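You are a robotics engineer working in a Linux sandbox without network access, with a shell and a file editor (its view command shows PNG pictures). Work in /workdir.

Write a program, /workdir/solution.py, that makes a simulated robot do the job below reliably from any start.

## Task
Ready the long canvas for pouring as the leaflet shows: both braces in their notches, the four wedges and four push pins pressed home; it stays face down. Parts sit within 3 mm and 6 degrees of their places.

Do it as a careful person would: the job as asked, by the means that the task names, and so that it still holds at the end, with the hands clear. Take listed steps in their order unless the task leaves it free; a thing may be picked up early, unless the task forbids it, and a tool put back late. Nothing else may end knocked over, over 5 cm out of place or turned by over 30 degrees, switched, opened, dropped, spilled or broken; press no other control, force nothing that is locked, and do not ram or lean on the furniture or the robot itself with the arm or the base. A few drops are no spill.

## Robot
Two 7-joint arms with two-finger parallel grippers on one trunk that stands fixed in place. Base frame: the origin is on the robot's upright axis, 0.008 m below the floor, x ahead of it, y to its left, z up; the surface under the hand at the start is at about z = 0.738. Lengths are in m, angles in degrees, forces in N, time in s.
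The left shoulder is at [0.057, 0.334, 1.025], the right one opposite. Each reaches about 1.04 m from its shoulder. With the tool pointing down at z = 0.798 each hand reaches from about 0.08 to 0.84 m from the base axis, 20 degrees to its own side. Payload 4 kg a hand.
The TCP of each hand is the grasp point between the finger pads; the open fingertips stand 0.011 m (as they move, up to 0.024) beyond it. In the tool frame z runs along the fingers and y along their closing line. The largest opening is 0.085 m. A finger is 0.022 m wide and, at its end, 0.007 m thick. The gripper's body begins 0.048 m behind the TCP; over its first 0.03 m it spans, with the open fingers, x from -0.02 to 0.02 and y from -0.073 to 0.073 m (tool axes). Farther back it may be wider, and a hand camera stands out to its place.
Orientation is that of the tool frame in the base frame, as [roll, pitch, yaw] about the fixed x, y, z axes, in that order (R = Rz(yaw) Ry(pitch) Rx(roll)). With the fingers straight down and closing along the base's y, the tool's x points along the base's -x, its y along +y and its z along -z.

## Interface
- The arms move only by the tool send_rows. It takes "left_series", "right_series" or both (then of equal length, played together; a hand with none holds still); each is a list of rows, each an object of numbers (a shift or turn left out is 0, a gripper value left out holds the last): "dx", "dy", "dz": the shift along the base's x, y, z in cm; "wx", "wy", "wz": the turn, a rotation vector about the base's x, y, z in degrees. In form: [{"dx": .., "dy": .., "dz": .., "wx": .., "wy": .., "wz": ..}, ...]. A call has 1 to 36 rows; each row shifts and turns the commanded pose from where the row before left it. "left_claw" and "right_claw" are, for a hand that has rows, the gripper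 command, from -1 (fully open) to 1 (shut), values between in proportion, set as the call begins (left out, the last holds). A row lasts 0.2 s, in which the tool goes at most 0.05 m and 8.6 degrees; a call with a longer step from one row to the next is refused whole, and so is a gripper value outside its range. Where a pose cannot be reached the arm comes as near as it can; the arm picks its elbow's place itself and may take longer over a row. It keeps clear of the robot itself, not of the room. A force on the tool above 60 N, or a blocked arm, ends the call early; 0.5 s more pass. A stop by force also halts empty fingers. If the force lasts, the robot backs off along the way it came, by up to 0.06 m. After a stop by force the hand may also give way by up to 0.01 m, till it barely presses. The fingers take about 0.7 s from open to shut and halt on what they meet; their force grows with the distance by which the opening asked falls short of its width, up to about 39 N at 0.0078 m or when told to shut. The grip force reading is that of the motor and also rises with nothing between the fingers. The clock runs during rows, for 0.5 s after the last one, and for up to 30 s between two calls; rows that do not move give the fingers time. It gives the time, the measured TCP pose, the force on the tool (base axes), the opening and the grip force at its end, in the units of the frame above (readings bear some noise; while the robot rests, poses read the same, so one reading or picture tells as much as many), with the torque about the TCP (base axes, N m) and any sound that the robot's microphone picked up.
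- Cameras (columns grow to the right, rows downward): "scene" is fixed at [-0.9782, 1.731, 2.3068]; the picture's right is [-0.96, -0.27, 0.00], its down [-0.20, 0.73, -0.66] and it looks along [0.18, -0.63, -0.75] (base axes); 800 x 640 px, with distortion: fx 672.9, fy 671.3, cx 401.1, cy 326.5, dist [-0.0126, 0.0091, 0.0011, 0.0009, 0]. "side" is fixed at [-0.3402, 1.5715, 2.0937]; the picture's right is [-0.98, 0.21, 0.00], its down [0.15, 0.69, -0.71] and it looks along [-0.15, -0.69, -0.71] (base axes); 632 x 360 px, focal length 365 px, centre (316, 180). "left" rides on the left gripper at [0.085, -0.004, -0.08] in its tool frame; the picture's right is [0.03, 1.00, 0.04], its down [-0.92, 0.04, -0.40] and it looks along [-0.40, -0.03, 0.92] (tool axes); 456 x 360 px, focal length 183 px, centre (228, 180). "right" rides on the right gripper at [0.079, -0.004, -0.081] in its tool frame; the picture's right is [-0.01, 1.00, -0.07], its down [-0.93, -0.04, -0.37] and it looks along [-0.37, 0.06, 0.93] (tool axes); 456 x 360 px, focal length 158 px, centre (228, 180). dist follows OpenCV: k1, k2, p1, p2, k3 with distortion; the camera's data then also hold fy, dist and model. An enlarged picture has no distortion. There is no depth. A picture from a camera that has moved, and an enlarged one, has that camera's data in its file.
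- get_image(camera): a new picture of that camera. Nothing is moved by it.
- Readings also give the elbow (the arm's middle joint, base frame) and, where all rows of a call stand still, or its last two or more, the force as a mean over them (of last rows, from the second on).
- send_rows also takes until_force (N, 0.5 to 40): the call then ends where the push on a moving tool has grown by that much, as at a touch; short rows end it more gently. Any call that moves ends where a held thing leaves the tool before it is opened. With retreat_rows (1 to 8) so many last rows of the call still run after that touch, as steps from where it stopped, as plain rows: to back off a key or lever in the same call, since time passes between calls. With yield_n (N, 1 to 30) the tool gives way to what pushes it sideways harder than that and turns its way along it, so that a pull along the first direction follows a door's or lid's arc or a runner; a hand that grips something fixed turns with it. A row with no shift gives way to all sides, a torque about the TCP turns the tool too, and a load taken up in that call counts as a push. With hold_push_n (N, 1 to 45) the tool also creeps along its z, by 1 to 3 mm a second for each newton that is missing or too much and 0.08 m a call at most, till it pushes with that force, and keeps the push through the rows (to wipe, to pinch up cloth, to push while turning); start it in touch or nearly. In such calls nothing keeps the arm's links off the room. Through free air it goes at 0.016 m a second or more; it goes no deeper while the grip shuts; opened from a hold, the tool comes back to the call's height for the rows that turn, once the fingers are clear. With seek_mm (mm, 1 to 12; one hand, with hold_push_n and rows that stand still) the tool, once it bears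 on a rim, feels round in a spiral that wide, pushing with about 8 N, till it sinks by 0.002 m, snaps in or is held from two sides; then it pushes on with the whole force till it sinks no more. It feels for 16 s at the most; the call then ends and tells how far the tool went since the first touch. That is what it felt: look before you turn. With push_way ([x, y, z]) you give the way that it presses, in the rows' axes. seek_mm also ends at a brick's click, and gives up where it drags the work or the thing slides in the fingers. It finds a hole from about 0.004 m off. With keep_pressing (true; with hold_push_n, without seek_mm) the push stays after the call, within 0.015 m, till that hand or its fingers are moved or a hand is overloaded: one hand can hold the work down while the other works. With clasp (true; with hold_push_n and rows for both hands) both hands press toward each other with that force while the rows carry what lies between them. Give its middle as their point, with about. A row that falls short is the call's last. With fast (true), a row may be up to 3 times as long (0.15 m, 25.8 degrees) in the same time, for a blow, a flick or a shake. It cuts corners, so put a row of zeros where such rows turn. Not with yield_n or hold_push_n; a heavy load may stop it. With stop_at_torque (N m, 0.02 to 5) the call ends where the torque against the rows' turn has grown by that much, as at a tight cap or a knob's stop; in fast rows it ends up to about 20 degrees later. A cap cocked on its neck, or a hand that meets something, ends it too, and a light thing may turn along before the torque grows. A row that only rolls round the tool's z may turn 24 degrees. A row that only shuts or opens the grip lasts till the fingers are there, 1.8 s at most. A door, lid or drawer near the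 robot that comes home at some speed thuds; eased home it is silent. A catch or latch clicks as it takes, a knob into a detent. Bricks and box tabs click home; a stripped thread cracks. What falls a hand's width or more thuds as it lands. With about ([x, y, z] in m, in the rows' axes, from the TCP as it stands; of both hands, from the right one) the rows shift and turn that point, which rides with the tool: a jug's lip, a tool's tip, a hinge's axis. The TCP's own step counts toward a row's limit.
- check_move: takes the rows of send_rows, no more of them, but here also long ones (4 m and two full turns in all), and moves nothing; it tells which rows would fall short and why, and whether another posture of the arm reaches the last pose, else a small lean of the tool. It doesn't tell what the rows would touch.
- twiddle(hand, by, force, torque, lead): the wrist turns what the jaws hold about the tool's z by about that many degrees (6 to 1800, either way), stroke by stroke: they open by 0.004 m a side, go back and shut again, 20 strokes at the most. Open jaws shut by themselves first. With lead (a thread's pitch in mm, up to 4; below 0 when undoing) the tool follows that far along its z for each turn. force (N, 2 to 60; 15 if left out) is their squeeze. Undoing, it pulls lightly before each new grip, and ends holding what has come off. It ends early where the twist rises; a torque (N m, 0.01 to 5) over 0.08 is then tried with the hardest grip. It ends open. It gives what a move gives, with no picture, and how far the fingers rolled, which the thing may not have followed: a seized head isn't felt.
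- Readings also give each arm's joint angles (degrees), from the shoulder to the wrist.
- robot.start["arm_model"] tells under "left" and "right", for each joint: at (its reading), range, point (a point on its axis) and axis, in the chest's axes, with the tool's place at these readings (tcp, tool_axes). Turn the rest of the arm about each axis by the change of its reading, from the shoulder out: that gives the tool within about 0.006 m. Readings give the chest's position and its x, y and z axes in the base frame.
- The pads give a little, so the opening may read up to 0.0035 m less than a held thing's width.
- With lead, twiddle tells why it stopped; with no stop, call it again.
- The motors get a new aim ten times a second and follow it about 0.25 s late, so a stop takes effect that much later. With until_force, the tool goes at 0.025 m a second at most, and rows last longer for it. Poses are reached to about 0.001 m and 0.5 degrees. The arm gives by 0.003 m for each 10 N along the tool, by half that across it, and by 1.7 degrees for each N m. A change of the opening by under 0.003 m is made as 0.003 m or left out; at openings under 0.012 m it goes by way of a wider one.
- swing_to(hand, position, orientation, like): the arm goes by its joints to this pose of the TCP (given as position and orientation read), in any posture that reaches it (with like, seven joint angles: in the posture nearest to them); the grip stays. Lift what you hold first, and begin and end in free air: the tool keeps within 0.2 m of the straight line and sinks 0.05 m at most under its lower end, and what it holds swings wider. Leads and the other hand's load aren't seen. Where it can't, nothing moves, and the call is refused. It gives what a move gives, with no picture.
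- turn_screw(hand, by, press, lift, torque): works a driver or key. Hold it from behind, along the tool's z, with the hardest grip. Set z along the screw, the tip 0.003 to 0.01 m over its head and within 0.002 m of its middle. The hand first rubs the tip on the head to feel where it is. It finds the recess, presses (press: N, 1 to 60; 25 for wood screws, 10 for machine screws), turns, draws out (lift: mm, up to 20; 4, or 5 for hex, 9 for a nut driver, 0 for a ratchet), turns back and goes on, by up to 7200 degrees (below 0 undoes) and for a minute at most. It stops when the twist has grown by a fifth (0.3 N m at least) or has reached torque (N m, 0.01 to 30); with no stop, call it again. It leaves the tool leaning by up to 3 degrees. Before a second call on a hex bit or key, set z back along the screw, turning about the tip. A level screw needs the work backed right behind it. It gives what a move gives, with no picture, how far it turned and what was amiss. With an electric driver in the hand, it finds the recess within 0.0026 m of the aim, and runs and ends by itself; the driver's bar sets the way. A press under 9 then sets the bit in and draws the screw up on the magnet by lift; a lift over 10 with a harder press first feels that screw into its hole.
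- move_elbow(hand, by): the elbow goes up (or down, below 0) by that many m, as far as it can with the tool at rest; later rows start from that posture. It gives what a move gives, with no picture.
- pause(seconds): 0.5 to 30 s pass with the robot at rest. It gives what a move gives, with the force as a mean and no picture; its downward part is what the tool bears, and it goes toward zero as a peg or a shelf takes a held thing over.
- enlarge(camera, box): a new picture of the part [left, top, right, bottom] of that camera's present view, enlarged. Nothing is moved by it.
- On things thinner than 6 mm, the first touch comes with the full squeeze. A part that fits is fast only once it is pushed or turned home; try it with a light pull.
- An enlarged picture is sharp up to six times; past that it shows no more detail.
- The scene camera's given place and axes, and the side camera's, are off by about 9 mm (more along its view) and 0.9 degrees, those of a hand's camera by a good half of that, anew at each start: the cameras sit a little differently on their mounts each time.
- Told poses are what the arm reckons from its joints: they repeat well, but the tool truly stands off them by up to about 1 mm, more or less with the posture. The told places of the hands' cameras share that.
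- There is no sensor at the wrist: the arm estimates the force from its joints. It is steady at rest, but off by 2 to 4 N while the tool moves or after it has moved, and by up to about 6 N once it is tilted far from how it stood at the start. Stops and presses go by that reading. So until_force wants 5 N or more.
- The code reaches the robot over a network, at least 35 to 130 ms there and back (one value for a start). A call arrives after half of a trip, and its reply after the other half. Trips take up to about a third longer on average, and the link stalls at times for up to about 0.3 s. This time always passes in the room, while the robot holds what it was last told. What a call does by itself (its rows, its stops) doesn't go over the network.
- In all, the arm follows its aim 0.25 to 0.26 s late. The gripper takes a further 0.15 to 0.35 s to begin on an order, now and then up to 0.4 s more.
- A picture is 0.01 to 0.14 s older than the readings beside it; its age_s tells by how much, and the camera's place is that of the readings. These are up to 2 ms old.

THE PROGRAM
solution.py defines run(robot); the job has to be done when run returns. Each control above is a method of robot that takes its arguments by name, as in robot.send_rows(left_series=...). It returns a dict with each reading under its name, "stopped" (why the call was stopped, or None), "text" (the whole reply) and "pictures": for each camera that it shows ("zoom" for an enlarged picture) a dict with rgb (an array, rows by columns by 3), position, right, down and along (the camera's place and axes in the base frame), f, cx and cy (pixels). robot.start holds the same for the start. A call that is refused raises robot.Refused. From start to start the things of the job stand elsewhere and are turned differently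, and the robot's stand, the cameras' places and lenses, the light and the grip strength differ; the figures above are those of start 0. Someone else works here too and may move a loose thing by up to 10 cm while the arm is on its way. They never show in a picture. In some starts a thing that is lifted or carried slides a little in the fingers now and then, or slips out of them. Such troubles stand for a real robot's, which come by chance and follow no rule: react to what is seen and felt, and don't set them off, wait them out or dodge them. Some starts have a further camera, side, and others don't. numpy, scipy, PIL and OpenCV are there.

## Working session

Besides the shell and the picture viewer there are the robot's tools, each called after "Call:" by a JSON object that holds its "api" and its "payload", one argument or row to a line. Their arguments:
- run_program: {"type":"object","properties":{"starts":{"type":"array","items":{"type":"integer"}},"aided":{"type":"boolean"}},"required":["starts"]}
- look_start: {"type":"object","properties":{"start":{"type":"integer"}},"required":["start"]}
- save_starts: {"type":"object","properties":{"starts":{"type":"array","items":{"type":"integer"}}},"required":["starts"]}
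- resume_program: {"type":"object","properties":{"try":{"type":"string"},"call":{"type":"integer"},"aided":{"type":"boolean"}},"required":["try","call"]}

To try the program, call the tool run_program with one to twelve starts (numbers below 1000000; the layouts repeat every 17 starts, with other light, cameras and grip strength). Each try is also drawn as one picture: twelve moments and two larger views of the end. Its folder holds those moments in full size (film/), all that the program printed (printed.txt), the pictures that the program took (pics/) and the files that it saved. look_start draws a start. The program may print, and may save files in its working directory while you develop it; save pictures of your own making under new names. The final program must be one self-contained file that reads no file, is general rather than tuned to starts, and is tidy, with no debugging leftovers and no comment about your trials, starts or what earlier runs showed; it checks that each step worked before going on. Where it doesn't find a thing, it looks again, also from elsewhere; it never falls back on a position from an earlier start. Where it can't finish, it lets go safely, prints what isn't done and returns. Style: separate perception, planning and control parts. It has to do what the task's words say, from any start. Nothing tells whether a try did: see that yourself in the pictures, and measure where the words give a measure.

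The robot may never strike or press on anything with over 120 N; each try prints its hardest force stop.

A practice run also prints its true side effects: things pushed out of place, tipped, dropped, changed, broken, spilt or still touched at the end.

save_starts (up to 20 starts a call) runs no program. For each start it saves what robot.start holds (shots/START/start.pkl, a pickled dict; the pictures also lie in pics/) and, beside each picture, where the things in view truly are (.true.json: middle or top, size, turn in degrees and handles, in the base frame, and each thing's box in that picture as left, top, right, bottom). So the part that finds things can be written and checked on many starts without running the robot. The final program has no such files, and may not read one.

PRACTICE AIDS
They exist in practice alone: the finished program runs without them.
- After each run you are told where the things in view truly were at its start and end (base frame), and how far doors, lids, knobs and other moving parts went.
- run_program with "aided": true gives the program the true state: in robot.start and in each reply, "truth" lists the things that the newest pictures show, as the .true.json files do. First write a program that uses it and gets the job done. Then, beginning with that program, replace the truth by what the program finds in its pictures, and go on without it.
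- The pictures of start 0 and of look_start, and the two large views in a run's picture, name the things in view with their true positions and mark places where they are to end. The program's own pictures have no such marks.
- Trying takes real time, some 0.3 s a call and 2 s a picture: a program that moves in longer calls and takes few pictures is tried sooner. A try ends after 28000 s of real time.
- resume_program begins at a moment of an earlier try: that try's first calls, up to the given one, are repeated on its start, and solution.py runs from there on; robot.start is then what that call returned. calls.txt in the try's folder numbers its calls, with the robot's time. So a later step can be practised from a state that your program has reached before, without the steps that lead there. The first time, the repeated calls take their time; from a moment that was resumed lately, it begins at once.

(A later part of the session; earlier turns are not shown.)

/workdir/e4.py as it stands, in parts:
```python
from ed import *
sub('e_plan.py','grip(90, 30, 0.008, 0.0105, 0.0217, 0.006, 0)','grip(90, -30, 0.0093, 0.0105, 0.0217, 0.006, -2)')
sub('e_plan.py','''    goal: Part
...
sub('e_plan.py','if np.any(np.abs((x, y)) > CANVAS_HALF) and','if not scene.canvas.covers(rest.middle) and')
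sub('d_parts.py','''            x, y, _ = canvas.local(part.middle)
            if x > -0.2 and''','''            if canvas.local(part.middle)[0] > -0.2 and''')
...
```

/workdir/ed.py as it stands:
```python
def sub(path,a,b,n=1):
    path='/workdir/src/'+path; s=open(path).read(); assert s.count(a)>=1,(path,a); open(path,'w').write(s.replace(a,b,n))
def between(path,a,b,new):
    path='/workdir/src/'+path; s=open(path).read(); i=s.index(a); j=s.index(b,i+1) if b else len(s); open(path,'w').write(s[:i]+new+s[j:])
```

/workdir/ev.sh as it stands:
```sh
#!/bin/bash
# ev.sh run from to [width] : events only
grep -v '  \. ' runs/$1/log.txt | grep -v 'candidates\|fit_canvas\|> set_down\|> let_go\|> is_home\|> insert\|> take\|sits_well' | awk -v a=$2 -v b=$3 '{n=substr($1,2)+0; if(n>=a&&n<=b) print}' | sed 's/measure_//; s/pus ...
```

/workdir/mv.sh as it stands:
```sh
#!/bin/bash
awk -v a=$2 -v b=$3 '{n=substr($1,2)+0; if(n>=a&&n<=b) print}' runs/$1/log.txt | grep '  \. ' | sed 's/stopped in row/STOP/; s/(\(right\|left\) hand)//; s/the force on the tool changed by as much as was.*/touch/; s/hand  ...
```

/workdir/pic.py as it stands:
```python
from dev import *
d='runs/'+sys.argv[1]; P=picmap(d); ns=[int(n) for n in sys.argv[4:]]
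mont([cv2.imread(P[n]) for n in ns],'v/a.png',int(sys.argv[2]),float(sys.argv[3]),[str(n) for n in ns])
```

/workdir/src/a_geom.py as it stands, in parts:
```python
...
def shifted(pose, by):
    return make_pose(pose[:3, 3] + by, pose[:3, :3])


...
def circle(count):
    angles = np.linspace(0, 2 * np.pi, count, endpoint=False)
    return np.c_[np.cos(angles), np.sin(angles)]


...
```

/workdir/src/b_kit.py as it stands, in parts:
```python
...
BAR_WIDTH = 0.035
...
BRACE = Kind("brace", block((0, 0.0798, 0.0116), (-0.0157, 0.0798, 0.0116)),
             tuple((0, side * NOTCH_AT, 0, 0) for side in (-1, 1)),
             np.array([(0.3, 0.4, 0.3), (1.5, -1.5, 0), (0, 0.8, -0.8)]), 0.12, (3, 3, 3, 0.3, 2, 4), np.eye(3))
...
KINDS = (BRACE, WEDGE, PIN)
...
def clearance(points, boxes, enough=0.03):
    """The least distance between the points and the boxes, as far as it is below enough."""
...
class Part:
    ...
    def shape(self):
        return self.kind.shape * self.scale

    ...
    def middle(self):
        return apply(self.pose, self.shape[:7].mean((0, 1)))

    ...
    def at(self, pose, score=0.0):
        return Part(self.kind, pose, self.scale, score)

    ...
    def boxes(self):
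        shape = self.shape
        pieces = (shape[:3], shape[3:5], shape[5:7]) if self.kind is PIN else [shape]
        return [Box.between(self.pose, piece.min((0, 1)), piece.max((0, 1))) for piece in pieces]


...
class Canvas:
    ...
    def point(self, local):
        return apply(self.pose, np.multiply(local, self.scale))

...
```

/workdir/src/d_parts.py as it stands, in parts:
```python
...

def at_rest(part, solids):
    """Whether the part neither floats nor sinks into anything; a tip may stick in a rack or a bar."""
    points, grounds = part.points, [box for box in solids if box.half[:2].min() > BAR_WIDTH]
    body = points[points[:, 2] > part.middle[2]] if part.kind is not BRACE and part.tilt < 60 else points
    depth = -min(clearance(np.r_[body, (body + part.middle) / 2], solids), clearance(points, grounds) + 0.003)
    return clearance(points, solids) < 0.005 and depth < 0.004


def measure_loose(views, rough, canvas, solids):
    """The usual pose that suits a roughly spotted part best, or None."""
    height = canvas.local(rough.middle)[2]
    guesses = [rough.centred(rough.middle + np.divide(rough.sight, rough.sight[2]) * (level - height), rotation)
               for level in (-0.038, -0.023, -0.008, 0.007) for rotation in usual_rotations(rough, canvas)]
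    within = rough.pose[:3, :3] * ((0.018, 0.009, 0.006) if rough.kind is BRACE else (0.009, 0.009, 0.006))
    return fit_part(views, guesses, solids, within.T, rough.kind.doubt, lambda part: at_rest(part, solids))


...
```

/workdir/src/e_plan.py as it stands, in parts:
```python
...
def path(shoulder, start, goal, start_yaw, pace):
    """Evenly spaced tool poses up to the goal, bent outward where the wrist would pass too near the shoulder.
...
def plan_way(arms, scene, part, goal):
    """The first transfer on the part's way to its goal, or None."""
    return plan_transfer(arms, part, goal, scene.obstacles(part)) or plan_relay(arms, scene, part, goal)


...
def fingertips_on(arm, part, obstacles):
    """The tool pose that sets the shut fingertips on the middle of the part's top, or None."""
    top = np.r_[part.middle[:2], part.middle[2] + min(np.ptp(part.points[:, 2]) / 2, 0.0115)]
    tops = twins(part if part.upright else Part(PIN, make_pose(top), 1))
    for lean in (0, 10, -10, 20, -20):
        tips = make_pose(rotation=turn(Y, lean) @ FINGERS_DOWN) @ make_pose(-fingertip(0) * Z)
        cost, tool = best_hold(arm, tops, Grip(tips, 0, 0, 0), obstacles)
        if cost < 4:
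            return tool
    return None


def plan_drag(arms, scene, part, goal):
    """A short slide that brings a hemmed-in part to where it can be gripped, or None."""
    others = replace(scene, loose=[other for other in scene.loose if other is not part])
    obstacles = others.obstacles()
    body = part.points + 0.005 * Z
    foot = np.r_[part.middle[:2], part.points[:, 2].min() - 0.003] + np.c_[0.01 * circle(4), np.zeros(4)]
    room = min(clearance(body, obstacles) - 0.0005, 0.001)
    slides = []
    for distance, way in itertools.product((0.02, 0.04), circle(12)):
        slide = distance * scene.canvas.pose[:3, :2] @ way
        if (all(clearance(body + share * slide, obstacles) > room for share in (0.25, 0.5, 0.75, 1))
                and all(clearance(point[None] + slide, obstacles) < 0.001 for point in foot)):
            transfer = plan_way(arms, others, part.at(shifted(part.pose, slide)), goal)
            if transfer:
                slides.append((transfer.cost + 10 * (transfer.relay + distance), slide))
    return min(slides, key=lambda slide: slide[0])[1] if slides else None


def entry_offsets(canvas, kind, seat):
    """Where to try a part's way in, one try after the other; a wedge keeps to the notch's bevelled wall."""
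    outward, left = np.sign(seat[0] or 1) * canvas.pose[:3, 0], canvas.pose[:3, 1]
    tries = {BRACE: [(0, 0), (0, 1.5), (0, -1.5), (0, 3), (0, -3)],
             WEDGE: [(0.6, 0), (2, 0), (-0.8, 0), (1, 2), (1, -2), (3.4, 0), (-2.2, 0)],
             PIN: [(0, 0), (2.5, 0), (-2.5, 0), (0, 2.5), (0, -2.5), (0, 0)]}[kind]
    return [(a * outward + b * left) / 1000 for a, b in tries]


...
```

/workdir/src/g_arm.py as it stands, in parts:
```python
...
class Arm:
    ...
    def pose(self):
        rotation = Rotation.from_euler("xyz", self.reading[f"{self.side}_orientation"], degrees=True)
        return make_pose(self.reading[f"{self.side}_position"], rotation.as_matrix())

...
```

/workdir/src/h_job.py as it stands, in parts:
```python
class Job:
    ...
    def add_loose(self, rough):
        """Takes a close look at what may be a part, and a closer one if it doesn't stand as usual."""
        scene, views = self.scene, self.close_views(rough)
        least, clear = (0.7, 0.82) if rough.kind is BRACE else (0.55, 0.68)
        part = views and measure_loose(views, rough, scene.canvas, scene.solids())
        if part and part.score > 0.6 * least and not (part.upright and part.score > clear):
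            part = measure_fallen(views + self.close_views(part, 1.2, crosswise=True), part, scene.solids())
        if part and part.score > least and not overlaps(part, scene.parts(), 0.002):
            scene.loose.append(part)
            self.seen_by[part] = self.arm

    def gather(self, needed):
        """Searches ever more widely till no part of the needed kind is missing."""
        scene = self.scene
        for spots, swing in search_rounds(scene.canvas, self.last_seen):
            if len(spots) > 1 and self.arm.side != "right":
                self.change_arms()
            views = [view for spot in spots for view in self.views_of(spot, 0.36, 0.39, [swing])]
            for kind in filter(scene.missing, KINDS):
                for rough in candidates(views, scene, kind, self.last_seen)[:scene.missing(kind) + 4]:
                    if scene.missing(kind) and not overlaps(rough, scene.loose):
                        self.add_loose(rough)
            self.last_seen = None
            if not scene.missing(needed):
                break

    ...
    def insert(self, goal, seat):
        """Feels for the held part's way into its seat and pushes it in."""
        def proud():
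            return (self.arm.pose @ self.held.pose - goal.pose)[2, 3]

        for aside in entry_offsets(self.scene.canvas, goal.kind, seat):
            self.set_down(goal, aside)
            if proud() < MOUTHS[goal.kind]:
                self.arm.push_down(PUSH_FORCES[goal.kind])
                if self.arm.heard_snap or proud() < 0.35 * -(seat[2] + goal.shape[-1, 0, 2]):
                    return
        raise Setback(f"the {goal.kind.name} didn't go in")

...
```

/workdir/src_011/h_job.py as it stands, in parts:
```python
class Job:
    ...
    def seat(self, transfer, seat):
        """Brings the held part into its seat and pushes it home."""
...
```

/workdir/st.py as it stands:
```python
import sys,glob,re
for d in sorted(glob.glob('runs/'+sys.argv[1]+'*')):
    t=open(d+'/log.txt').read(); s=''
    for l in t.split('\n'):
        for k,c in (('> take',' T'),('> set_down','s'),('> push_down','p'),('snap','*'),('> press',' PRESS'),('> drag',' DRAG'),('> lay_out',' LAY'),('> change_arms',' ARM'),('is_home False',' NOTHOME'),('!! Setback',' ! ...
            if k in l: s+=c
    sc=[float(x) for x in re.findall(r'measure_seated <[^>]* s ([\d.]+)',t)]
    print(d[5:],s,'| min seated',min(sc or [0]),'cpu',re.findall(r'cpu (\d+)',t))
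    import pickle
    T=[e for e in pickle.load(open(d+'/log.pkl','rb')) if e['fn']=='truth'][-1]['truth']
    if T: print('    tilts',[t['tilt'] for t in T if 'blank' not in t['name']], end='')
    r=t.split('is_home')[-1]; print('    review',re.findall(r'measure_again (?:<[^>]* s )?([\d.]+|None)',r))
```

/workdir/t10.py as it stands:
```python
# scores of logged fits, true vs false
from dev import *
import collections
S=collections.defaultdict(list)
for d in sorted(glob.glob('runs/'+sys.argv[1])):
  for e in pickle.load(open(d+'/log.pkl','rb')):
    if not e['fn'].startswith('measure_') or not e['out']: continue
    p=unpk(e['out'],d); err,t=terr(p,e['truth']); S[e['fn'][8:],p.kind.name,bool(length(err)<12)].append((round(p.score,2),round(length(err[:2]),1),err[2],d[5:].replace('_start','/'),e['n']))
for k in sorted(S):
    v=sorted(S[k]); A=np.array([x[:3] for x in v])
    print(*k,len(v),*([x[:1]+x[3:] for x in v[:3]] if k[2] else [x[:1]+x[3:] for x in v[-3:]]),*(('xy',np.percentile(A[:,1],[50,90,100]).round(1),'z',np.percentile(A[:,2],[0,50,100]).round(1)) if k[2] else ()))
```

Call:
{"api": "run_program", "payload": {
  "starts": [204,205,208,210,211,214,217,220],
  "aided": true
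}}

```text
start 204: the program ran to its end; ended at 1796 s after 994 calls; force stops 0; side effects: none; picture: runs/018_start204/film.png
truly, at the start (base frame, m): canvas brace middle [0.346, -0.165, 0.761], turned -177.0 degrees; canvas brace middle [0.608, -0.64, 0.745], turned -74.0 degrees; canvas wedge middle [0.376, 0.137, 0.773], turned 98.0 degrees; giant push pin middle [0.474, -0.557, 0.775], turned -82.0 degrees; canvas wedge middle [0.429, 0.144, 0.773], turned 98.0 degrees; giant push pin middle [0.527, -0.549, 0.775], turned -82.0 degrees; canvas wedge middle [0.483, 0.152, 0.773], turned -84.0 degrees; giant push pin middle [0.581, -0.541, 0.775], turned -82.0 degrees; canvas wedge middle [0.537, 0.16, 0.773], turned 100.0 degrees; giant push pin middle [0.635, -0.534, 0.775], turned 151.0 degrees; long blank canvas middle [0.513, -0.197, 0.768], turned -82.0 degrees; canvas work board middle [0.493, -0.2, 0.753], turned -82.0 degrees; canvas leaflet middle [0.784, -0.14, 0.865], turned -78.0 degrees
truly, at the end (base frame, m): canvas brace middle [0.503, -0.132, 0.775], turned 98.0 degrees; canvas brace middle [0.523, -0.265, 0.775], turned -82.0 degrees; canvas wedge middle [0.421, -0.144, 0.783], turned 98.0 degrees; giant push pin middle [0.411, -0.034, 0.789], turned -18.0 degrees; canvas wedge middle [0.586, -0.12, 0.783], turned 98.0 degrees; giant push pin middle [0.461, -0.385, 0.789], turned -176.0 degrees; canvas wedge middle [0.605, -0.253, 0.783], turned -82.0 degrees; giant push pin middle [0.615, -0.363, 0.789], turned -52.0 degrees; canvas wedge middle [0.44, -0.276, 0.783], turned -82.0 degrees; giant push pin middle [0.565, -0.011, 0.789], turned -180.0 degrees; long blank canvas middle [0.513, -0.198, 0.768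], turned -82.0 degrees; canvas work board middle [0.493, -0.2, 0.753], turned -82.0 degrees; canvas leaflet middle [0.784, -0.14, 0.865], turned -78.0 degrees
108 Setback: DEV DROP brace mid
121 Setback: the right arm stopped in row 12 (right hand): the held thing left the tool; the c
232 Setback: DEV DROP wedge mid
424 Setback: DEV DROP wedge mid
572 Setback: the wedge didn't go in
703 Setback: the wedge didn't go in
772 Setback: DEV DROP push pin mid
926 Setback: DEV DROP push pin mid
994 The canvas is ready for pouring.

start 205: the program ran to its end; ended at 989 s after 607 calls; force stops 0; side effects: none; picture: runs/018_start205/film.png
truly, at the start (base frame, m): canvas brace middle [0.517, 0.109, 0.745], turned 53.0 degrees; canvas brace middle [0.43, -0.604, 0.742], turned 110.0 degrees; canvas wedge middle [0.488, 0.199, 0.758], turned 78.0 degrees; giant push pin middle [0.341, -0.491, 0.759], turned -102.0 degrees; canvas wedge middle [0.541, 0.188, 0.758], turned 76.0 degrees; giant push pin middle [0.394, -0.503, 0.759], turned -102.0 degrees; canvas wedge middle [0.595, 0.177, 0.758], turned 78.0 degrees; giant push pin middle [0.448, -0.514, 0.759], turned -102.0 degrees; canvas wedge middle [0.648, 0.165, 0.758], turned 78.0 degrees; giant push pin middle [0.501, -0.526, 0.759], turned -102.0 degrees; long blank canvas middle [0.502, -0.165, 0.752], turned -102.0 degrees; canvas work board middle [0.482, -0.161, 0.738], turned -102.0 degrees; canvas leaflet middle [0.765, -0.212, 0.859], turned -101.0 degrees; parcel work board middle [0.561, -0.177, 0.61], turned -102.0 degrees
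truly, at the end (base frame, m): canvas brace middle [0.516, -0.098, 0.759], turned -102.0 degrees; canvas brace middle [0.488, -0.23, 0.759], turned 78.0 degrees; canvas wedge middle [0.57, -0.248, 0.767], turned 78.0 degrees; giant push pin middle [0.388, -0.323, 0.774], turned -102.0 degrees; canvas wedge middle [0.598, -0.115, 0.767], turned 78.0 degrees; giant push pin middle [0.463, 0.028, 0.774], turned -159.0 degrees; canvas wedge middle [0.434, -0.08, 0.767], turned 78.0 degrees; giant push pin middle [0.617, -0.005, 0.775], turned -94.0 degrees; canvas wedge middle [0.406, -0.212, 0.767], turned 78.0 degrees; giant push pin middle [0.541, -0.355, 0.774], turned -102.0 degrees; long blank canvas middle [0.502, -0.164, 0.752], turned -102.0 degrees; canvas work board middle [0.482, -0.161, 0.738], turned -102.0 degrees; canvas leaflet middle [0.765, -0.212, 0.859], turned -101.0 degrees; parcel work board middle [0.561, -0.177, 0.61], turned -102.0 degrees
112 Setback: DEV DROP brace mid
321 Setback: DEV DROP wedge start
444 Setback: DEV DROP push pin start
498 Setback: DEV DROP push pin seat
499 Setback: the right arm stopped in row 3 (right hand): the held thing left the tool; the co
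607 The canvas is ready for pouring.

start 208: the program ran to its end; ended at 1117 s after 619 calls; force stops 0; side effects: none; picture: runs/018_start208/film.png
truly, at the start (base frame, m): canvas brace middle [0.736, 0.019, 0.744], turned -27.0 degrees; canvas brace middle [0.607, -0.727, 0.744], turned -179.0 degrees; canvas wedge middle [0.509, 0.012, 0.755], turned 82.0 degrees; giant push pin middle [0.417, -0.645, 0.757], turned -98.0 degrees; canvas wedge middle [0.56, 0.005, 0.755], turned 82.0 degrees; giant push pin middle [0.468, -0.652, 0.757], turned 10.0 degrees; canvas wedge middle [0.611, -0.002, 0.755], turned 82.0 degrees; giant push pin middle [0.519, -0.659, 0.757], turned -98.0 degrees; canvas wedge middle [0.662, -0.01, 0.755], turned 82.0 degrees; giant push pin middle [0.57, -0.666, 0.757], turned 135.0 degrees; long blank canvas middle [0.546, -0.328, 0.75], turned -98.0 degrees; canvas work board middle [0.528, -0.326, 0.736], turned -98.0 degrees; canvas leaflet middle [0.828, -0.341, 0.851], turned -102.0 degrees
truly, at the end (base frame, m): canvas brace middle [0.556, -0.266, 0.757], turned -98.0 degrees; canvas brace middle [0.537, -0.391, 0.757], turned 82.0 degrees; canvas wedge middle [0.478, -0.254, 0.764], turned 82.0 degrees; giant push pin middle [0.449, -0.484, 0.77], turned -68.0 degrees; canvas wedge middle [0.634, -0.277, 0.764], turned -98.0 degrees; giant push pin middle [0.595, -0.505, 0.77], turned 41.0 degrees; canvas wedge middle [0.615, -0.402, 0.764], turned 82.0 degrees; giant push pin middle [0.497, -0.151, 0.77], turned -147.0 degrees; canvas wedge middle [0.46, -0.38, 0.764], turned -98.0 degrees; giant push pin middle [0.644, -0.173, 0.77], turned -166.0 degrees; long blank canvas middle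 [0.547, -0.328, 0.75], turned -98.0 degrees; canvas work board middle [0.528, -0.326, 0.736], turned -98.0 degrees; canvas leaflet middle [0.828, -0.341, 0.851], turned -102.0 degrees
113 Setback: DEV DROP brace mid
218 Setback: DEV DROP wedge start
329 Setback: DEV DROP wedge mid
346 Setback: the fingers didn't close on the wedge
434 Setback: DEV DROP push pin seat
517 Setback: DEV DROP push pin mid
619 The canvas is ready for pouring.

start 210: the program ran to its end; ended at 563 s after 257 calls; force stops 0; side effects: none; picture: runs/018_start210/film.png
truly, at the start (base frame, m): canvas brace middle [0.613, 0.038, 0.763], turned 76.0 degrees; canvas brace middle [0.661, -0.536, 0.759], turned 35.0 degrees; canvas wedge middle [0.48, 0.143, 0.775], turned 83.0 degrees; giant push pin middle [0.395, -0.562, 0.777], turned 170.0 degrees; canvas wedge middle [0.534, 0.136, 0.775], turned 83.0 degrees; giant push pin middle [0.449, -0.569, 0.777], turned -57.0 degrees; canvas wedge middle [0.589, 0.13, 0.775], turned 83.0 degrees; giant push pin middle [0.504, -0.575, 0.777], turned 75.0 degrees; canvas wedge middle [0.643, 0.123, 0.775], turned 85.0 degrees; giant push pin middle [0.559, -0.582, 0.777], turned -132.0 degrees; long blank canvas middle [0.527, -0.22, 0.77], turned -97.0 degrees; canvas work board middle [0.507, -0.218, 0.755], turned -97.0 degrees; canvas leaflet middle [0.8, -0.241, 0.869], turned -97.0 degrees
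truly, at the end (base frame, m): canvas brace middle [0.535, -0.153, 0.777], turned -97.0 degrees; canvas brace middle [0.674, -0.391, 0.747], turned 173.0 degrees; canvas wedge middle [0.48, 0.143, 0.775], turned 83.0 degrees; giant push pin middle [0.395, -0.562, 0.777], turned 170.0 degrees; canvas wedge middle [0.534, 0.136, 0.775], turned 83.0 degrees; giant push pin middle [0.449, -0.569, 0.777], turned -57.0 degrees; canvas wedge middle [0.589, 0.13, 0.775], turned 83.0 degrees; giant push pin middle [0.504, -0.575, 0.777], turned 75.0 degrees; canvas wedge middle [0.643, 0.123, 0.775], turned 85.0 degrees; giant push pin middle [0.559, -0.582, 0.777], turned -132.0 degrees; long blank canvas middle [0.526, -0.221, 0.77], turned -97.0 degrees; canvas work board middle [0.507, -0.218, 0.755], turned -97.0 degrees; canvas leaflet middle [0.8, -0.24, 0.869], turned -97.0 degrees
140 Setback: the brace didn't go in
177 Setback: DEV DROP brace mid
214 Setback: the brace can't be gripped where it lies
220 Setback: the brace can't be gripped where it lies
226 Setback: the brace can't be gripped where it lies
232 Setback: the brace can't be gripped where it lies
238 Setback: the brace can't be gripped where it lies
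244 Setback: the brace can't be gripped where it lies
250 Setback: the brace can't be gripped where it lies
256 Setback: the brace can't be gripped where it lies
256 Stopped: no way was found to seat another brace
257 Not in place: 1 brace(s), 4 wedge(s), 4 push pin(s)

start 211: the program ran to its end; ended at 1987 s after 1045 calls; force stops 0; side effects: none; picture: runs/018_start211/film.png
truly, at the start (base frame, m): canvas brace middle [0.477, 0.129, 0.752], turned -85.0 degrees; canvas brace middle [0.334, -0.567, 0.752], turned 179.0 degrees; canvas wedge middle [0.466, 0.073, 0.763], turned 86.0 degrees; giant push pin middle [0.413, -0.607, 0.765], turned -94.0 degrees; canvas wedge middle [0.518, 0.069, 0.763], turned 86.0 degrees; giant push pin middle [0.465, -0.611, 0.765], turned -25.0 degrees; canvas wedge middle [0.571, 0.065, 0.763], turned 84.0 degrees; giant push pin middle [0.518, -0.616, 0.765], turned -94.0 degrees; canvas wedge middle [0.624, 0.061, 0.763], turned 86.0 degrees; giant push pin middle [0.571, -0.62, 0.765], turned -94.0 degrees; long blank canvas middle [0.525, -0.274, 0.758], turned -94.0 degrees; canvas work board middle [0.506, -0.272, 0.744], turned -94.0 degrees
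truly, at the end (base frame, m): canvas brace middle [0.521, -0.339, 0.765], turned -95.0 degrees; canvas brace middle [0.531, -0.209, 0.765], turned -94.0 degrees; canvas wedge middle [0.612, -0.215, 0.773], turned 85.0 degrees; giant push pin middle [0.437, -0.44, 0.779], turned -65.0 degrees; canvas wedge middle [0.45, -0.202, 0.773], turned 86.0 degrees; giant push pin middle [0.588, -0.452, 0.779], turned 5.0 degrees; canvas wedge middle [0.602, -0.345, 0.773], turned -95.0 degrees; giant push pin middle [0.615, -0.107, 0.779], turned -3.0 degrees; canvas wedge middle [0.44, -0.333, 0.773], turned -97.0 degrees; giant push pin middle [0.464, -0.095, 0.779], turned 55.0 degrees; long blank canvas middle [0.526, -0.274, 0.758], turned -95.0 degrees; canvas work board middle [0.506, -0.272, 0.744], turned -94.0 degrees; canvas leaflet middle [0.8, -0.297, 0.858], turned -96.0 degrees; parcel work board middle [0.586, -0.279, 0.617], turned -94.0 degrees
140 Setback: DEV DROP brace mid
186 Setback: DEV DROP wedge start
228 Setback: the right arm stopped in row 6 (right hand): the held thing left the tool; the co
243 Setback: DEV DROP wedge start
504 Setback: the wedge isn't in its place
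746 Setback: DEV DROP push pin mid
842 Setback: DEV DROP push pin start
896 Setback: the right arm stopped in row 9 (right hand): the held thing left the tool; the co
948 Setback: the right arm stopped in row 7 (right hand): the held thing left the tool; the co
1045 The canvas is ready for pouring.

start 214: the program ran to its end; ended at 931 s after 519 calls; force stops 0; side effects: prep brace2 on the floor; picture: runs/018_start214/film.png
truly, at the start (base frame, m): canvas brace middle [0.446, 0.196, 0.748], turned -116.0 degrees; canvas brace middle [0.571, -0.644, 0.752], turned -164.0 degrees; canvas wedge middle [0.466, 0.104, 0.764], turned 104.0 degrees; giant push pin middle [0.633, -0.571, 0.766], turned 27.0 degrees; canvas wedge middle [0.518, 0.116, 0.764], turned 104.0 degrees; giant push pin middle [0.685, -0.558, 0.766], turned -76.0 degrees; canvas wedge middle [0.571, 0.129, 0.764], turned 104.0 degrees; giant push pin middle [0.737, -0.545, 0.766], turned 175.0 degrees; canvas wedge middle [0.623, 0.142, 0.764], turned 104.0 degrees; giant push pin middle [0.789, -0.532, 0.766], turned -85.0 degrees; long blank canvas middle [0.635, -0.213, 0.759], turned -76.0 degrees; canvas work board middle [0.616, -0.217, 0.745], turned -76.0 degrees; canvas leaflet middle [0.905, -0.141, 0.862], turned -74.0 degrees; parcel work board middle [0.694, -0.198, 0.617], turned -76.0 degrees
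truly, at the end (base frame, m): 
107 Setback: DEV DROP brace start
149 Setback: the brace is no longer where it was
159 Setback: the brace can't be gripped where it lies
301 Setback: a brace wasn't found
425 Setback: a brace wasn't found
477 Setback: the brace can't be gripped where it lies
487 Setback: the brace can't be gripped where it lies
497 Setback: the brace can't be gripped where it lies
517 Setback: the fingers didn't close on the brace
517 Stopped: no way was found to seat another brace
519 Not in place: 1 brace(s), 4 wedge(s), 4 push pin(s)

start 217: the program ran to its end; ended at 1172 s after 644 calls; force stops 0; side effects: none; picture: runs/018_start217/film.png
truly, at the start (base frame, m): canvas brace middle [0.404, -0.105, 0.762], turned -107.0 degrees; canvas brace middle [0.33, -0.848, 0.757], turned 129.0 degrees; canvas wedge middle [0.421, -0.042, 0.774], turned 74.0 degrees; giant push pin middle [0.244, -0.702, 0.775], turned -94.0 degrees; canvas wedge middle [0.474, -0.055, 0.774], turned 76.0 degrees; giant push pin middle [0.304, -0.736, 0.776], turned -104.0 degrees; canvas wedge middle [0.527, -0.068, 0.774], turned 76.0 degrees; giant push pin middle [0.357, -0.749, 0.776], turned -104.0 degrees; canvas wedge middle [0.58, -0.081, 0.774], turned 76.0 degrees; giant push pin middle [0.41, -0.763, 0.776], turned -104.0 degrees; long blank canvas middle [0.423, -0.404, 0.769], turned -104.0 degrees; canvas work board middle [0.403, -0.399, 0.754], turned -104.0 degrees
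truly, at the end (base frame, m): canvas brace middle [0.438, -0.338, 0.776], turned -104.0 degrees; canvas brace middle [0.406, -0.468, 0.776], turned -104.0 degrees; canvas wedge middle [0.357, -0.318, 0.783], turned -104.0 degrees; giant push pin middle [0.389, -0.212, 0.79], turned 7.0 degrees; canvas wedge middle [0.486, -0.489, 0.783], turned -104.0 degrees; giant push pin middle [0.302, -0.557, 0.79], turned 142.0 degrees; canvas wedge middle [0.519, -0.358, 0.783], turned 76.0 degrees; giant push pin middle [0.541, -0.25, 0.79], turned -44.0 degrees; canvas wedge middle [0.325, -0.448, 0.783], turned -103.0 degrees; giant push pin middle [0.454, -0.595, 0.79], turned -25.0 degrees; long blank canvas middle [0.422, -0.403, 0.769], turned -104.0 degrees; canvas work board middle [0.403, -0.399, 0.754], turned -104.0 degrees; canvas leaflet middle [0.694, -0.468, 0.875], turned -104.0 degrees
104 Setback: the fingers met something on their way to the brace
121 Setback: DEV DROP brace seat
260 Setback: DEV DROP wedge mid
312 Setback: DEV DROP wedge start
493 Setback: DEV DROP push pin start
542 Setback: DEV DROP push pin seat
644 The canvas is ready for pouring.

start 220: the program ran to its end; ended at 1218 s after 671 calls; force stops 0; side effects: none; picture: runs/018_start220/film.png
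truly, at the start (base frame, m): canvas brace middle [0.392, 0.017, 0.753], turned 70.0 degrees; canvas brace middle [0.484, -0.513, 0.753], turned -77.0 degrees; canvas wedge middle [0.395, 0.087, 0.765], turned -90.0 degrees; canvas wedge middle [0.45, 0.089, 0.765], turned -90.0 degrees; giant push pin middle [0.475, -0.609, 0.766], turned -88.0 degrees; canvas wedge middle [0.504, 0.091, 0.765], turned -89.0 degrees; giant push pin middle [0.529, -0.607, 0.766], turned -88.0 degrees; canvas wedge middle [0.558, 0.093, 0.765], turned 92.0 degrees; giant push pin middle [0.583, -0.605, 0.766], turned -179.0 degrees; long blank canvas middle [0.496, -0.258, 0.76], turned -88.0 degrees; canvas work board middle [0.477, -0.259, 0.745], turned -88.0 degrees; canvas leaflet middle [0.764, -0.227, 0.866], turned -88.0 degrees; parcel work board middle [0.557, -0.256, 0.617], turned -88.0 degrees
truly, at the end (base frame, m): canvas brace middle [0.498, -0.324, 0.766], turned 92.0 degrees; canvas brace middle [0.493, -0.191, 0.766], turned -88.0 degrees; canvas wedge middle [0.411, -0.194, 0.774], turned -88.0 degrees; giant push pin middle [0.412, -0.084, 0.781], turned -28.0 degrees; canvas wedge middle [0.576, -0.188, 0.774], turned -88.0 degrees; giant push pin middle [0.567, -0.078, 0.78], turned -27.0 degrees; canvas wedge middle [0.581, -0.321, 0.774], turned -88.0 degrees; giant push pin middle [0.58, -0.432, 0.78], turned -58.0 degrees; canvas wedge middle [0.415, -0.328, 0.774], turned -88.0 degrees; giant push pin middle [0.425, -0.437, 0.781], turned -14.0 degrees; long blank canvas middle [0.496, -0.258, 0.76], turned -88.0 degrees; canvas work board middle [0.477, -0.259, 0.745], turned -88.0 degrees; canvas leaflet middle [0.764, -0.227, 0.866], turned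 -88.0 degrees
110 Setback: DEV DROP brace mid
252 Setback: DEV DROP wedge mid
404 Setback: DEV DROP wedge mid
584 Setback: DEV DROP push pin mid
671 The canvas is ready for pouring.
```

```bash
cd /workdir && python3 st.py 018 | sed "s/'//g; s/, / /g; s/ 0\./ ./g; s/review.*//"; ./ev.sh 018_start210 100 178 | cut -c1-140 | grep -v push_down; ./mv.sh 018_start210 103 135 | grep 'STOP' | cut -d' ' -f1,5-16
```

```text
018_start204  T ! Ts ! Tsp Tsp Tsp* T ! Tsssp* PRESSp Tsp* LAY Ts T ! Tsssssss !s Tsssssss !s Tsp* T ! LAY Ts Tsp* Tsp* Tsp* T ! LAY Ts Tsp* | min seated .72 cpu [301]
    tilts [0 0 0 0 0 1 0 0 0 0]    
018_start205  T ! Tsp Tsp Tsp* Tsp* Tsp* ARM T ! LAY Ts Tsp* ARM Tsp* T ! Tsp* T ! ! Tsp* Tsp* | min seated .76 cpu [79]
    tilts [180 0 0 1 0 0 0 0 0 0]    
018_start208  T ! Tsp Tsp Tsp* T ! Tsp* Tsp* LAY Ts T ! LAY T ! LAY Ts Tsp* T ! Tsp* Tsp* T ! LAY Ts Tsp* Tsp* | min seated .74 cpu [131]
    tilts [0 180 0 0 0 0 0 1 0 0]    
018_start210  Tspsspss !s T ! Tsp DRAG ! DRAG ! DRAG ! DRAG ! DRAG ! DRAG ! DRAG ! DRAG ! | min seated .9 cpu [192]
    tilts [0 180 0 0 0 0 0 0 0 0]    
018_start211  Tsp T ! Tsp T ! Ts*p Ts ! T ! LAY Ts LAY Ts ARM Tsp PRESS NOTHOME ! ARM Tsp* Tsp PRESSp* LAY Ts Tsp PRESS*p Tsp* PRESSp T ! DRAG DRAG LAY Ts T ! Tsp* T ! Tsp* LAY Ts ! LAY Ts Tsp* | min seated .77 cpu [384]
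    tilts [0 0 0 1 0 0 0 0 0 0]    
018_start214  T ! Tsp T ! DRAG ! ! ! DRAG ! DRAG ! DRAG ! T ! | min seated .89 cpu [300]
    
018_start217  T ! T ! Tsp Tsp Tsp* Tsp* T ! LAY Ts T ! Tsp PRESS*p LAY Ts Tsp PRESSp* Tsp* T ! Tsp* T ! Tsp* LAY Ts Tsp* | min seated .69 cpu [127]
    tilts [0 0 0 0 0 2 0 0 0 0]    
018_start220  T ! LAY Ts Tsp Tsp Ts*p T ! Tsp* Tsp* LAY Ts T ! LAY Ts Tsp* Tsp* Tsp* Tsp* T ! LAY Ts Tsp* | min seated .69 cpu [146]
    tilts [0 180 0 0 0 0 0 0 0 2]    
[100] loose <pin [ 0.5587 -0.5816 0.7767] yaw -6.8 tilt 0.1 s 0.90 err [-0.3 0.4 -0.3] tyaw -132.0 ttilt 0>
[100] plan (0 -0.0667 0 0) <right cost 0.2 grip [0. 0. 0.011] lean 0 w 0.0238/0.0418>)
[102] again <brace [0.6137 0.0377 0.7634] yaw 166.1 tilt 1.1 s 0.88 err [ 0.7 -0.3 0.4] tyaw 76.0 ttilt 0>
[110] held <brace [ 0.4688 -0.2814 0.8324] yaw -7.0 tilt 0.2 s 0.78 err [ 0.8 -0.4 5.4] tyaw 83.0 ttilt 1>
[119] held <brace [ 0.4696 -0.2815 0.8327] yaw -6.6 tilt 0.7 s 0.78 err [ 0.6 -0.5 4.7] tyaw 83.0 ttilt 1>
[124] held <brace [ 0.4695 -0.2807 0.8325] yaw -6.8 tilt 0.4 s 0.78 err [1.5 0.3 5.5] tyaw 83.0 ttilt 1>
[133] held <brace [ 0.469 -0.2817 0.8326] yaw -6.7 tilt 0.6 s 0.78 err [1. 0.3 4.6] tyaw 83.0 ttilt 1>
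[138] held <brace [ 0.4689 -0.2813 0.8328] yaw -7.1 tilt 0.0 s 0.78 err [ 0.9 -0.3 4.8] tyaw 83.0 ttilt 0>
[140] !! Setback: the brace didn't go in
[143] held <brace [0.5645 0.0491 0.8341] yaw -13.7 tilt 1.1 s 0.78 err [0.5 0.1 5.1] tyaw 76.0 ttilt 1>
[163] loose <brace [0.6139 0.038 0.7632] yaw 165.8 tilt 0.3 s 0.90 err [ 0.9 -0. 0.2] tyaw 76.0 ttilt 0>
[163] plan (0 0.0667 0 0) <right cost 0.7 grip [-0.0041 0. 0.0126] lean 10 w 0.0238/0.0418>)
[165] again <brace [ 0.6608 -0.5356 0.7589] yaw 124.4 tilt 10.4 s 0.88 err [-0.2 0.4 -0.1] tyaw 35.0 ttilt 11>
[177] !! Setback: DEV DROP brace mid
[112] [0.5187 -0.287 0.8008] [-179.9 -0.7 -6.7] F [-1.2 -2.3 0.5] w 0.024
[121] [0.5191 -0.2862 0.8154] [180.0 -0.4 -6.8] F [-2.0 -1.3 1.9] w 0.024
[126] [0.5191 -0.2889 0.8009] [-179.7 -0.3 -6.8] F [-2.0 -0.4 0.3] w 0.024
[135] [0.5195 -0.2845 0.8166] [180.0 0.0 -7.1] F [-1.2 -1.1 0.7] w 0.024
```

```bash
cd /workdir && ./ev.sh 018_start214 98 165 | cut -c1-140 | grep -v 'push_down\|pin\|wedge'; ./ev.sh 018_start214 470 520 | cut -c1-140 | tail -8; python3 pic.py 018_start214 4 0.6 100 109 149 151
```

```text
[98] plan (0 0.0667 0 0) <right cost 0.2 grip [0. 0. 0.0113] lean 0 w 0.0233/0.0413>)
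[100] again <brace [ 0.5706 -0.6444 0.7526] yaw 106.1 tilt 0.2 s 0.88 err [-0.4 -0.4 0.6] tyaw -164.0 ttilt 0>
[107] !! Setback: DEV DROP brace start
[113] loose <brace [ 0.6953 -0.5584 0.7692] yaw 17.2 tilt 10.8 s 0.74>
[117] fallen <brace [ 0.7001 -0.5556 0.7723] yaw 16.6 tilt 46.3 s 0.71>
[117] plan (0 -0.0667 0 0) <right cost 1.5 grip [0. 0. 0.0113] lean 0 w 0.0233/0.0413>)
[119] again <brace [0.4464 0.1959 0.7495] yaw 155.0 tilt 12.8 s 0.90>
[125] held <brace [ 0.6029 -0.2901 0.8219] yaw 13.6 tilt 0.1 s 0.78>
[147] seated <brace [ 0.6508 -0.2779 0.7689] yaw 14.1 tilt 0.8 s 0.89>
[147] < is_home True
[147] plan (0 0.0667 0 0) <right cost 6.8 grip [0.0341 0. 0.0173] lean 10 w 0.0233/0.0413>)
[149] again None
[149] !! Setback: the brace is no longer where it was
[155] loose <brace [ 0.703 -0.5555 0.775 ] yaw 14.8 tilt 12.1 s 0.74>
[159] fallen <brace [ 0.7043 -0.5574 0.7808] yaw 14.3 tilt 73.0 s 0.75>
[159] plan (0 0.0667 0 0) None)
[159] > drag
[159] plan_drag None
[159] !! Setback: the brace can't be gripped where it lies
[165] loose <brace [ 0.7064 -0.552 0.7699] yaw 14.4 tilt 10.3 s 0.72>
[503] loose <brace [ 0.7071 -0.5543 0.7714] yaw 12.4 tilt 11.3 s 0.75>
[507] fallen <brace [ 0.7103 -0.5536 0.766 ] yaw 12.3 tilt 2.7 s 0.74>
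[507] plan (0 0.0667 0 0) <right cost 1.2 grip [-0.0041 0. 0.0129] lean 10 w 0.0233/0.0413>)
[509] again <brace [ 0.7085 -0.5552 0.766 ] yaw 12.5 tilt 2.7 s 0.71>
[517] !! Setback: the fingers didn't close on the brace
[517] !! Stopped: no way was found to seat another brace
[519] !! Not in place: 1 brace(s), 4 wedge(s), 4 pin(s)
[519] cpu 300.21499180499995
```

View /workdir/v/a.png

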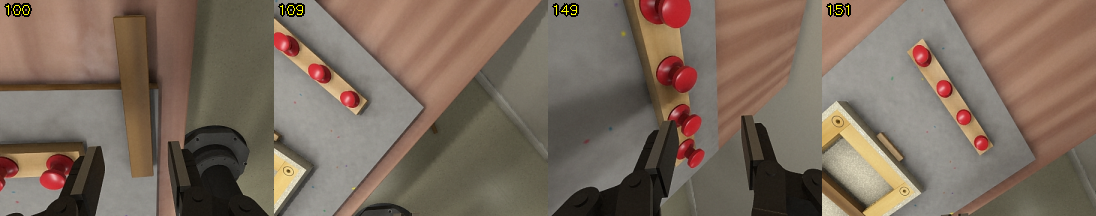

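```bash
cd /workdir && python3 t10.py '01[568]*' | grep -i brace | cut -c1-170; ./ev.sh 018_start204 424 580 | cut -c1-135 | grep -v 'push_down\|loose' | awk '/held/{if(++n%4!=1) next} 1'; ./mv.sh 018_start204 440 572 | grep 'STOP' | cut -d' ' -f1,5-16; ./ev.sh 018_start204 703 760 | cut -c1-135 | grep 'plan\|held\|again'
```

```text
again brace False 2 (0.71, '018/214', 509) (0.9, '018/214', 119)
again brace True 100 (0.81, '015/12', 134) (0.81, '015/12', 174) (0.82, '015/14', 146) xy [0.8 1.7 3.5] z [-2.8  0.6  3.3]
fallen brace False 42 (0.74, '018/214', 507) (0.75, '018/214', 159) (0.75, '018/214', 497)
fallen brace True 8 (0.76, '015/14', 569) (0.76, '015/14', 451) (0.84, '015/14', 365) xy [1.2 4.7 5.4] z [-0.6  0.2  1.3]
held brace False 1 (0.78, '018/214', 125)
held brace True 48 (0.7, '015/12', 111) (0.72, '015/16', 141) (0.72, '015/16', 236) xy [0.8 1.4 2.5] z [-2.1  1.2  5.5]
loose brace False 63 (0.74, '018/214', 155) (0.74, '018/214', 233) (0.75, '018/214', 503)
loose brace True 83 (0.6, '018/220', 116) (0.66, '015/11', 116) (0.66, '015/16', 129) xy [0.7 1.9 4.6] z [-7.4  0.5  6.1]
seated brace False 1 (0.89, '018/214', 147)
seated brace True 36 (0.88, '018/217', 157) (0.88, '016/14', 134) (0.88, '018/205', 148) xy [0.8 1.5 2.1] z [-2.2  0.7  2.3]
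[424] !! Setback: DEV DROP wedge mid
[434] fallen <wedge [ 0.4227 -0.1429 0.7821] yaw 98.4 tilt 0.8 s 0.56 err [ 1.7 1.1 -0.9] tyaw 98.0 ttilt 0>
[442] fallen <wedge [ 0.4596 -0.1615 0.7818] yaw 97.1 tilt 93.1 s 0.39 err [ 38.6 -17.5 -1.2] tyaw 98.0 ttilt 0>
[474] fallen <wedge [ 0.4222 -0.1436 0.7822] yaw 97.7 tilt 1.8 s 0.57 err [ 1.2 0.4 -0.8] tyaw 98.0 ttilt 0>
[486] fallen <wedge [ 0.6252 -0.2482 0.7624] yaw -82.6 tilt 3.8 s 0.37 err [ 20.2 4.8 -20.6] tyaw -82.0 ttilt 0>
[530] fallen <wedge [ 0.4262 -0.126 0.792 ] yaw -92.3 tilt 90.4 s 0.68 err [ 1.2 0. -2. ] tyaw -121.0 ttilt 90>
[530] plan (-0.0832 -0.0667 0.0146 90) <right cost 5.6 grip [-0.0118 0. 0.0127] lean 30 w 0.0061/0.0201>)
[532] again <wedge [ 0.426 -0.1291 0.7926] yaw -47.2 tilt 90.2 s 0.66 err [ 1. -3.1 -1.4] tyaw -121.0 ttilt 90>
[539] held <wedge [ 0.4412 -0.276 0.8354] yaw 98.3 tilt 0.2 s 0.02 err [ 3.2 -14. -0.6] tyaw 99.0 ttilt 34>
[560] held <wedge [ 0.4416 -0.276 0.8359] yaw 98.0 tilt 0.0 s 0.07 err [ 3.6 -14. -1.1] tyaw 98.0 ttilt 34>
[572] !! Setback: the wedge didn't go in
[534] [0.4244 -0.0974 0.8045] [-179.5 60.6 93.5] F [-0.4 -3.1 -3.2] w 0.0201
[541] [0.4429 -0.2876 0.8272] [179.8 -29.9 97.9] F [0.3 -0.4 -1.5] w 0.0059
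[546] [0.4414 -0.2883 0.8271] [-180.0 -30.0 98.4] F [2.1 -0.2 1.4] w 0.0059
[552] [0.4443 -0.2879 0.8271] [-180.0 -30.0 98.0] F [-0.2 -1.1 0.5] w 0.0059
[557] [0.4423 -0.2858 0.8269] [-180.0 -30.0 98.5] F [0.0 -0.4 -0.4] w 0.0059
[562] [0.4425 -0.2903 0.826] [180.0 -30.0 98.0] F [0.4 0.5 -0.3] w 0.0059
[567] [0.4402 -0.288 0.827] [-179.9 -30.1 98.3] F [1.9 1.4 -0.4] w 0.0059
[572] [0.4459 -0.288 0.827] [-179.9 -30.0 98.3] F [0.5 -0.4 -0.7] w 0.0059
[706] held <wedge [ 0.4266 -0.1173 0.819 ] yaw 99.2 tilt 90.9 s 0.62 err [0.6 0.7 3. ] tyaw 95.0 ttilt 83>
[732] plan (-0.0832 -0.0667 0.0146 90) <right cost 6.4 grip [-0.0118 0. 0.0127] lean 30 w 0.0061/0.0201>)
[734] again <wedge [ 0.4269 -0.1201 0.7924] yaw -25.7 tilt 90.2 s 0.64 err [ 0.9 -3.1 -1.6] tyaw -162.0 ttilt 90>
[741] held <wedge [ 0.4412 -0.2769 0.8354] yaw -81.9 tilt 0.1 s 0.27 err [1.2 1.1 0.4] tyaw -82.0 ttilt 1>
```

```bash
cd /workdir && ./ev.sh 018_start211 480 545 | cut -c1-140 | grep -v 'push_down'; ./mv.sh 018_start211 500 506 | cut -d' ' -f1,4-16,25-; ./mv.sh 018_start211 225 228 | cut -d' ' -f1,3-16,25-; ./mv.sh 018_start211 894 896 | cut -d' ' -f1,3-16,25-; ./mv.sh 018_start211 945 948 | cut -d' ' -f1,3-16,25-;  ./mv.sh 018_start204 118 121 | cut -d' ' -f1,3-16,25-; ./ev.sh 018_start210 210 214 | cut -c1-140
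```

```text
[485] held <wedge [ 0.6106 -0.2152 0.8279] yaw 85.9 tilt 0.1 s 0.75 err [-0.4 -0.2 -0.1] tyaw 86.0 ttilt 0>
[504] seated <wedge [ 0.6116 -0.2147 0.7736] yaw 85.3 tilt 0.9 s 0.81 err [-0.4 0.3 -0.4] tyaw 86.0 ttilt 0>
[504] > press
[504] < press False
[504] < is_home False
[504] !! Setback: the wedge isn't in its place
[519] loose <wedge [ 0.6118 -0.2145 0.7736] yaw 84.9 tilt 0.6 s 0.80 err [-0.2 0.5 -0.4] tyaw 86.0 ttilt 0>
[519] plan (0.0832 0.0667 0.0146 90) <right cost 2.3 grip [0.0041 0. 0.014 ] lean 10 w 0.0059/0.0199>)
[519] > change_arms
[528] plan (0.0832 0.0667 0.0146 90) <right cost 0.8 grip [0.0041 0. 0.014 ] lean 10 w 0.0059/0.0199>)
[532] loose <wedge [ 0.6119 -0.2153 0.7735] yaw 85.4 tilt 2.0 s 0.80 err [-0.1 -0.3 -0.5] tyaw 86.0 ttilt 0>
[532] plan (0.0832 0.0667 0.0146 90) <right cost 0.9 grip [0.0041 0. 0.014 ] lean 10 w 0.0059/0.0199>)
[534] again <wedge [ 0.612 -0.2155 0.7734] yaw 86.3 tilt 1.7 s 0.76 err [-0. -0.5 -0.6] tyaw 86.0 ttilt 0>
[544] held <wedge [ 0.6112 -0.2162 0.8268] yaw -94.6 tilt 0.0 s 0.67 err [ 0.2 -1.2 -0.2] tyaw 85.0 ttilt 0>
[500] l [0.5929 -0.2133 0.8385] [-180.0 30.0 175.7] F [0.7 1.6 -0.3] w 0.0328 97] 
[501] l [0.5386 -0.1928 0.8737] [-163.1 -5.7 -46.5] F [0.4 -0.3 0.2] w 0.004 -25] 
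[503] l [0.5828 -0.147 0.8759] [163.0 -5.8 -43.1] F [0.7 -1.2 -0.3] w 0.004 -9] 
[505] l [0.3962 -0.3669 0.8566] [179.7 -15.8 -63.7] F [0.8 1.2 -0.6] w 0.004 -18] 
[225] 404.2 r [0.6246 0.0564 0.7915] [-179.0 -12.0 85.2] F [0.4 1.3 -0.4] w 0.02 
[226] 406.4 r [0.6245 0.0564 0.7915] [-179.0 -12.0 84.7] F [0.2 -0.3 -0.1] w 0.006 
[227] 409.2 r [0.6247 0.0559 0.8563] [-179.0 -12.0 84.7] F [-0.6 -1.0 0.0] w 0.0056 
[228] 410.8 r [0.6189 -0.0602 0.8565] [-179.7 -11.4 85.0] F [0.4 -2.7 -0.1] w 0.0 STOP 6 : the held thing left the tool; the commanded pose is now the measured one
[894] 1716.2 r [0.3987 0.021 0.7651] [177.5 -66.8 -48.3] F [-1.2 -0.6 1.8] w 0.036 -120] 
[895] 1718.6 r [0.3991 0.0204 0.7648] [176.6 -66.5 -47.4] F [-0.7 -2.0 0.9] w 0.0208 -120] 
[896] 1720.8 r [0.3988 0.0206 0.8313] [176.7 -66.4 -47.5] F [-1.5 -0.3 1.3] w 0.0 -116] STOP 9 : the held thing left the tool; the commanded pose is now the measured o
[945] 1815.1 r [0.4549 -0.5452 0.8427] [179.7 0.1 56.1] F [-0.1 -1.7 -3.0] w 0.0256 
[946] 1820.7 r [0.6088 -0.0164 0.8429] [-179.6 0.2 -49.6] F [0.2 0.4 -0.3] w 0.0252 -63] 
[948] 1822.7 r [0.6098 -0.0159 0.7955] [179.8 0.2 -49.6] F [-0.8 -1.0 0.7] w 0.0 -62] STOP 7 : the held thing left the tool; the commanded pose is now the measured o
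[118] 211.6 r [0.362 -0.1385 0.7785] [179.9 -0.5 75.8] F [-0.9 -0.1 -0.6] w 0.0418 50] 
[119] 214.0 r [0.3619 -0.1385 0.7786] [179.9 -0.5 75.7] F [-0.9 0.2 -1.0] w 0.0236 50] 
[120] 216.8 r [0.3611 -0.1389 0.8479] [179.9 -0.5 75.8] F [-0.2 0.0 0.5] w 0.0236 48] 
[121] 219.6 r [0.4897 -0.2689 0.8467] [179.9 -0.1 8.0] F [-1.1 0.2 -0.8] w 0.0 17] STOP 12 : the held thing left the tool; the commanded pose is now the measured on
[214] seated <brace [ 0.5353 -0.1532 0.7767] yaw -7.1 tilt 0.4 s 0.90 err [ 0.3 -0.2 -0.3] tyaw -97.0 ttilt 0>
[214] < is_home True
[214] plan (0 -0.0667 0 0) None)
[214] > drag
[214] plan_drag None
[214] !! Setback: the brace can't be gripped where it lies
```

```bash
cd /workdir && cat > /tmp/e.py <<'E'
import sys; sys.path.insert(0,'/workdir')
from ed import *
between('d_parts.py','def at_rest(','def measure_loose','''def at_rest(part, solids):
    """Whether the part neither floats nor runs through anything; a tip may stick in a rack or a bar."""
    points, grounds = part.points, [box for box in solids if box.half[:2].min() > BAR_WIDTH]
    body = points[points[:, 2] > part.middle[2]] if part.kind is not BRACE and part.tilt < 60 else points
    small = [box.pose[:3, 3] for box in solids if box.half.max() < 0.02]
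    return (clearance(points, solids) < 0.005 and clearance(points, grounds) > -0.007
            and clearance(np.r_[body, (body + part.middle) / 2], solids) > -0.004
            and not (small and clearance(np.array(small), part.boxes()) < -0.001))


''')
sub('h_job.py','least, clear = (0.7, 0.82)','least, clear = (0.73, 0.82)')
sub('h_job.py','filter(scene.missing, KINDS)','filter(scene.missing, KINDS[::-1])')
sub('h_job.py','proud() < 0.35 * -(seat[2] + goal.shape[-1, 0, 2]):','proud() < 0.55 * depth:')
sub('h_job.py','''        for aside in entry_offsets(''','''        depth = self.scene.canvas.pose[2, 3] - goal.points[:, 2].min()
        for aside in entry_offsets(''')
sub('e_plan.py','for lean in (0, 10, -10, 20, -20):','for lean in (0, 10, -10, 20, -20, 28, -28):')
between('e_plan.py','    for distance, way in itertools.product((0.02, 0.04)','def entry_offsets','''    for distance, way in itertools.product((0.02, 0.04, 0.08, 0.12), circle(12)):
        if any(cost < 100 * distance - 2 for cost, _ in slides):
            break
        slide = distance * scene.canvas.pose[:3, :2] @ way
        if (all(clearance(body + step, obstacles) > room for step in np.linspace(slide, 0, 10, endpoint=False))
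                and all(clearance(point[None] + slide, obstacles) < 0.001 for point in foot)):
            transfer = plan_way(arms, others, part.at(shifted(part.pose, slide)), goal)
            if transfer:
                slides.append((transfer.cost + 10 * (transfer.relay + distance), slide))
    return min(slides, key=lambda slide: slide[0])[1] if slides else None


''')
E
python3 /tmp/e.py; ./mk.sh; grep -h 'plan_drag' runs/01[468]*/log.txt | grep -v None | cut -c1-60; tail -22 t5.py
```

```text
[132] plan_drag [-0.0024 -0.0199  0.    ]
[140] plan_drag [0.0125 0.0156 0.    ]
[134] plan_drag [0.0125 0.0156 0.    ]
[756] plan_drag [-0.0399  0.0032  0.    ]
[779] plan_drag [-0.0199  0.0016  0.    ]
        if 'push pin' in t['name']: S.loose.append(Part(PIN,make_pose(top,cv.pose[:3,:3]),sc))
        if 'brace' in t['name']:
            C=[]
            for ax in (0,1):
                for sg in (-1,1):
                    R=turn(cv.pose[:3,ax],sg*t['tilt'])@turn(Z,t['yaw']+90)
                    C.append(Part(BRACE,make_pose(t['centre']+R@Z*.0078,R),sc))
            S.loose.append(max(C,key=lambda p:clearance(p.points,cv.fixtures())))
    return S
if __name__=='__main__':
  TT={int(D['name'])%17:D['truth'] for D in all009()}
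  for i in range(17):
    S=scene_from_truth(TT.get(i) or truth(i)); out=[]; t0=time.time()
    for kind in KINDS:
        while S.loose_of(kind):
            _,seat,tr=plan_next(arms,S,kind)
            if tr is None: out.append('NONE'); S.loose.remove(S.loose_of(kind)[0])
            else:
                g=tr.grip; out.append('%s%.1f/%d%s'%(tr.arm.side,tr.cost,round(angle_between(-Z,g.pose[:3,2])),'e' if kind is WEDGE and g.width>.01 else '')); S.loose.remove(tr.part)
            S.filled.append((kind,seat))
        out.append('|')
    print(i,*out,'%.0fs'%(time.time()-t0))
```

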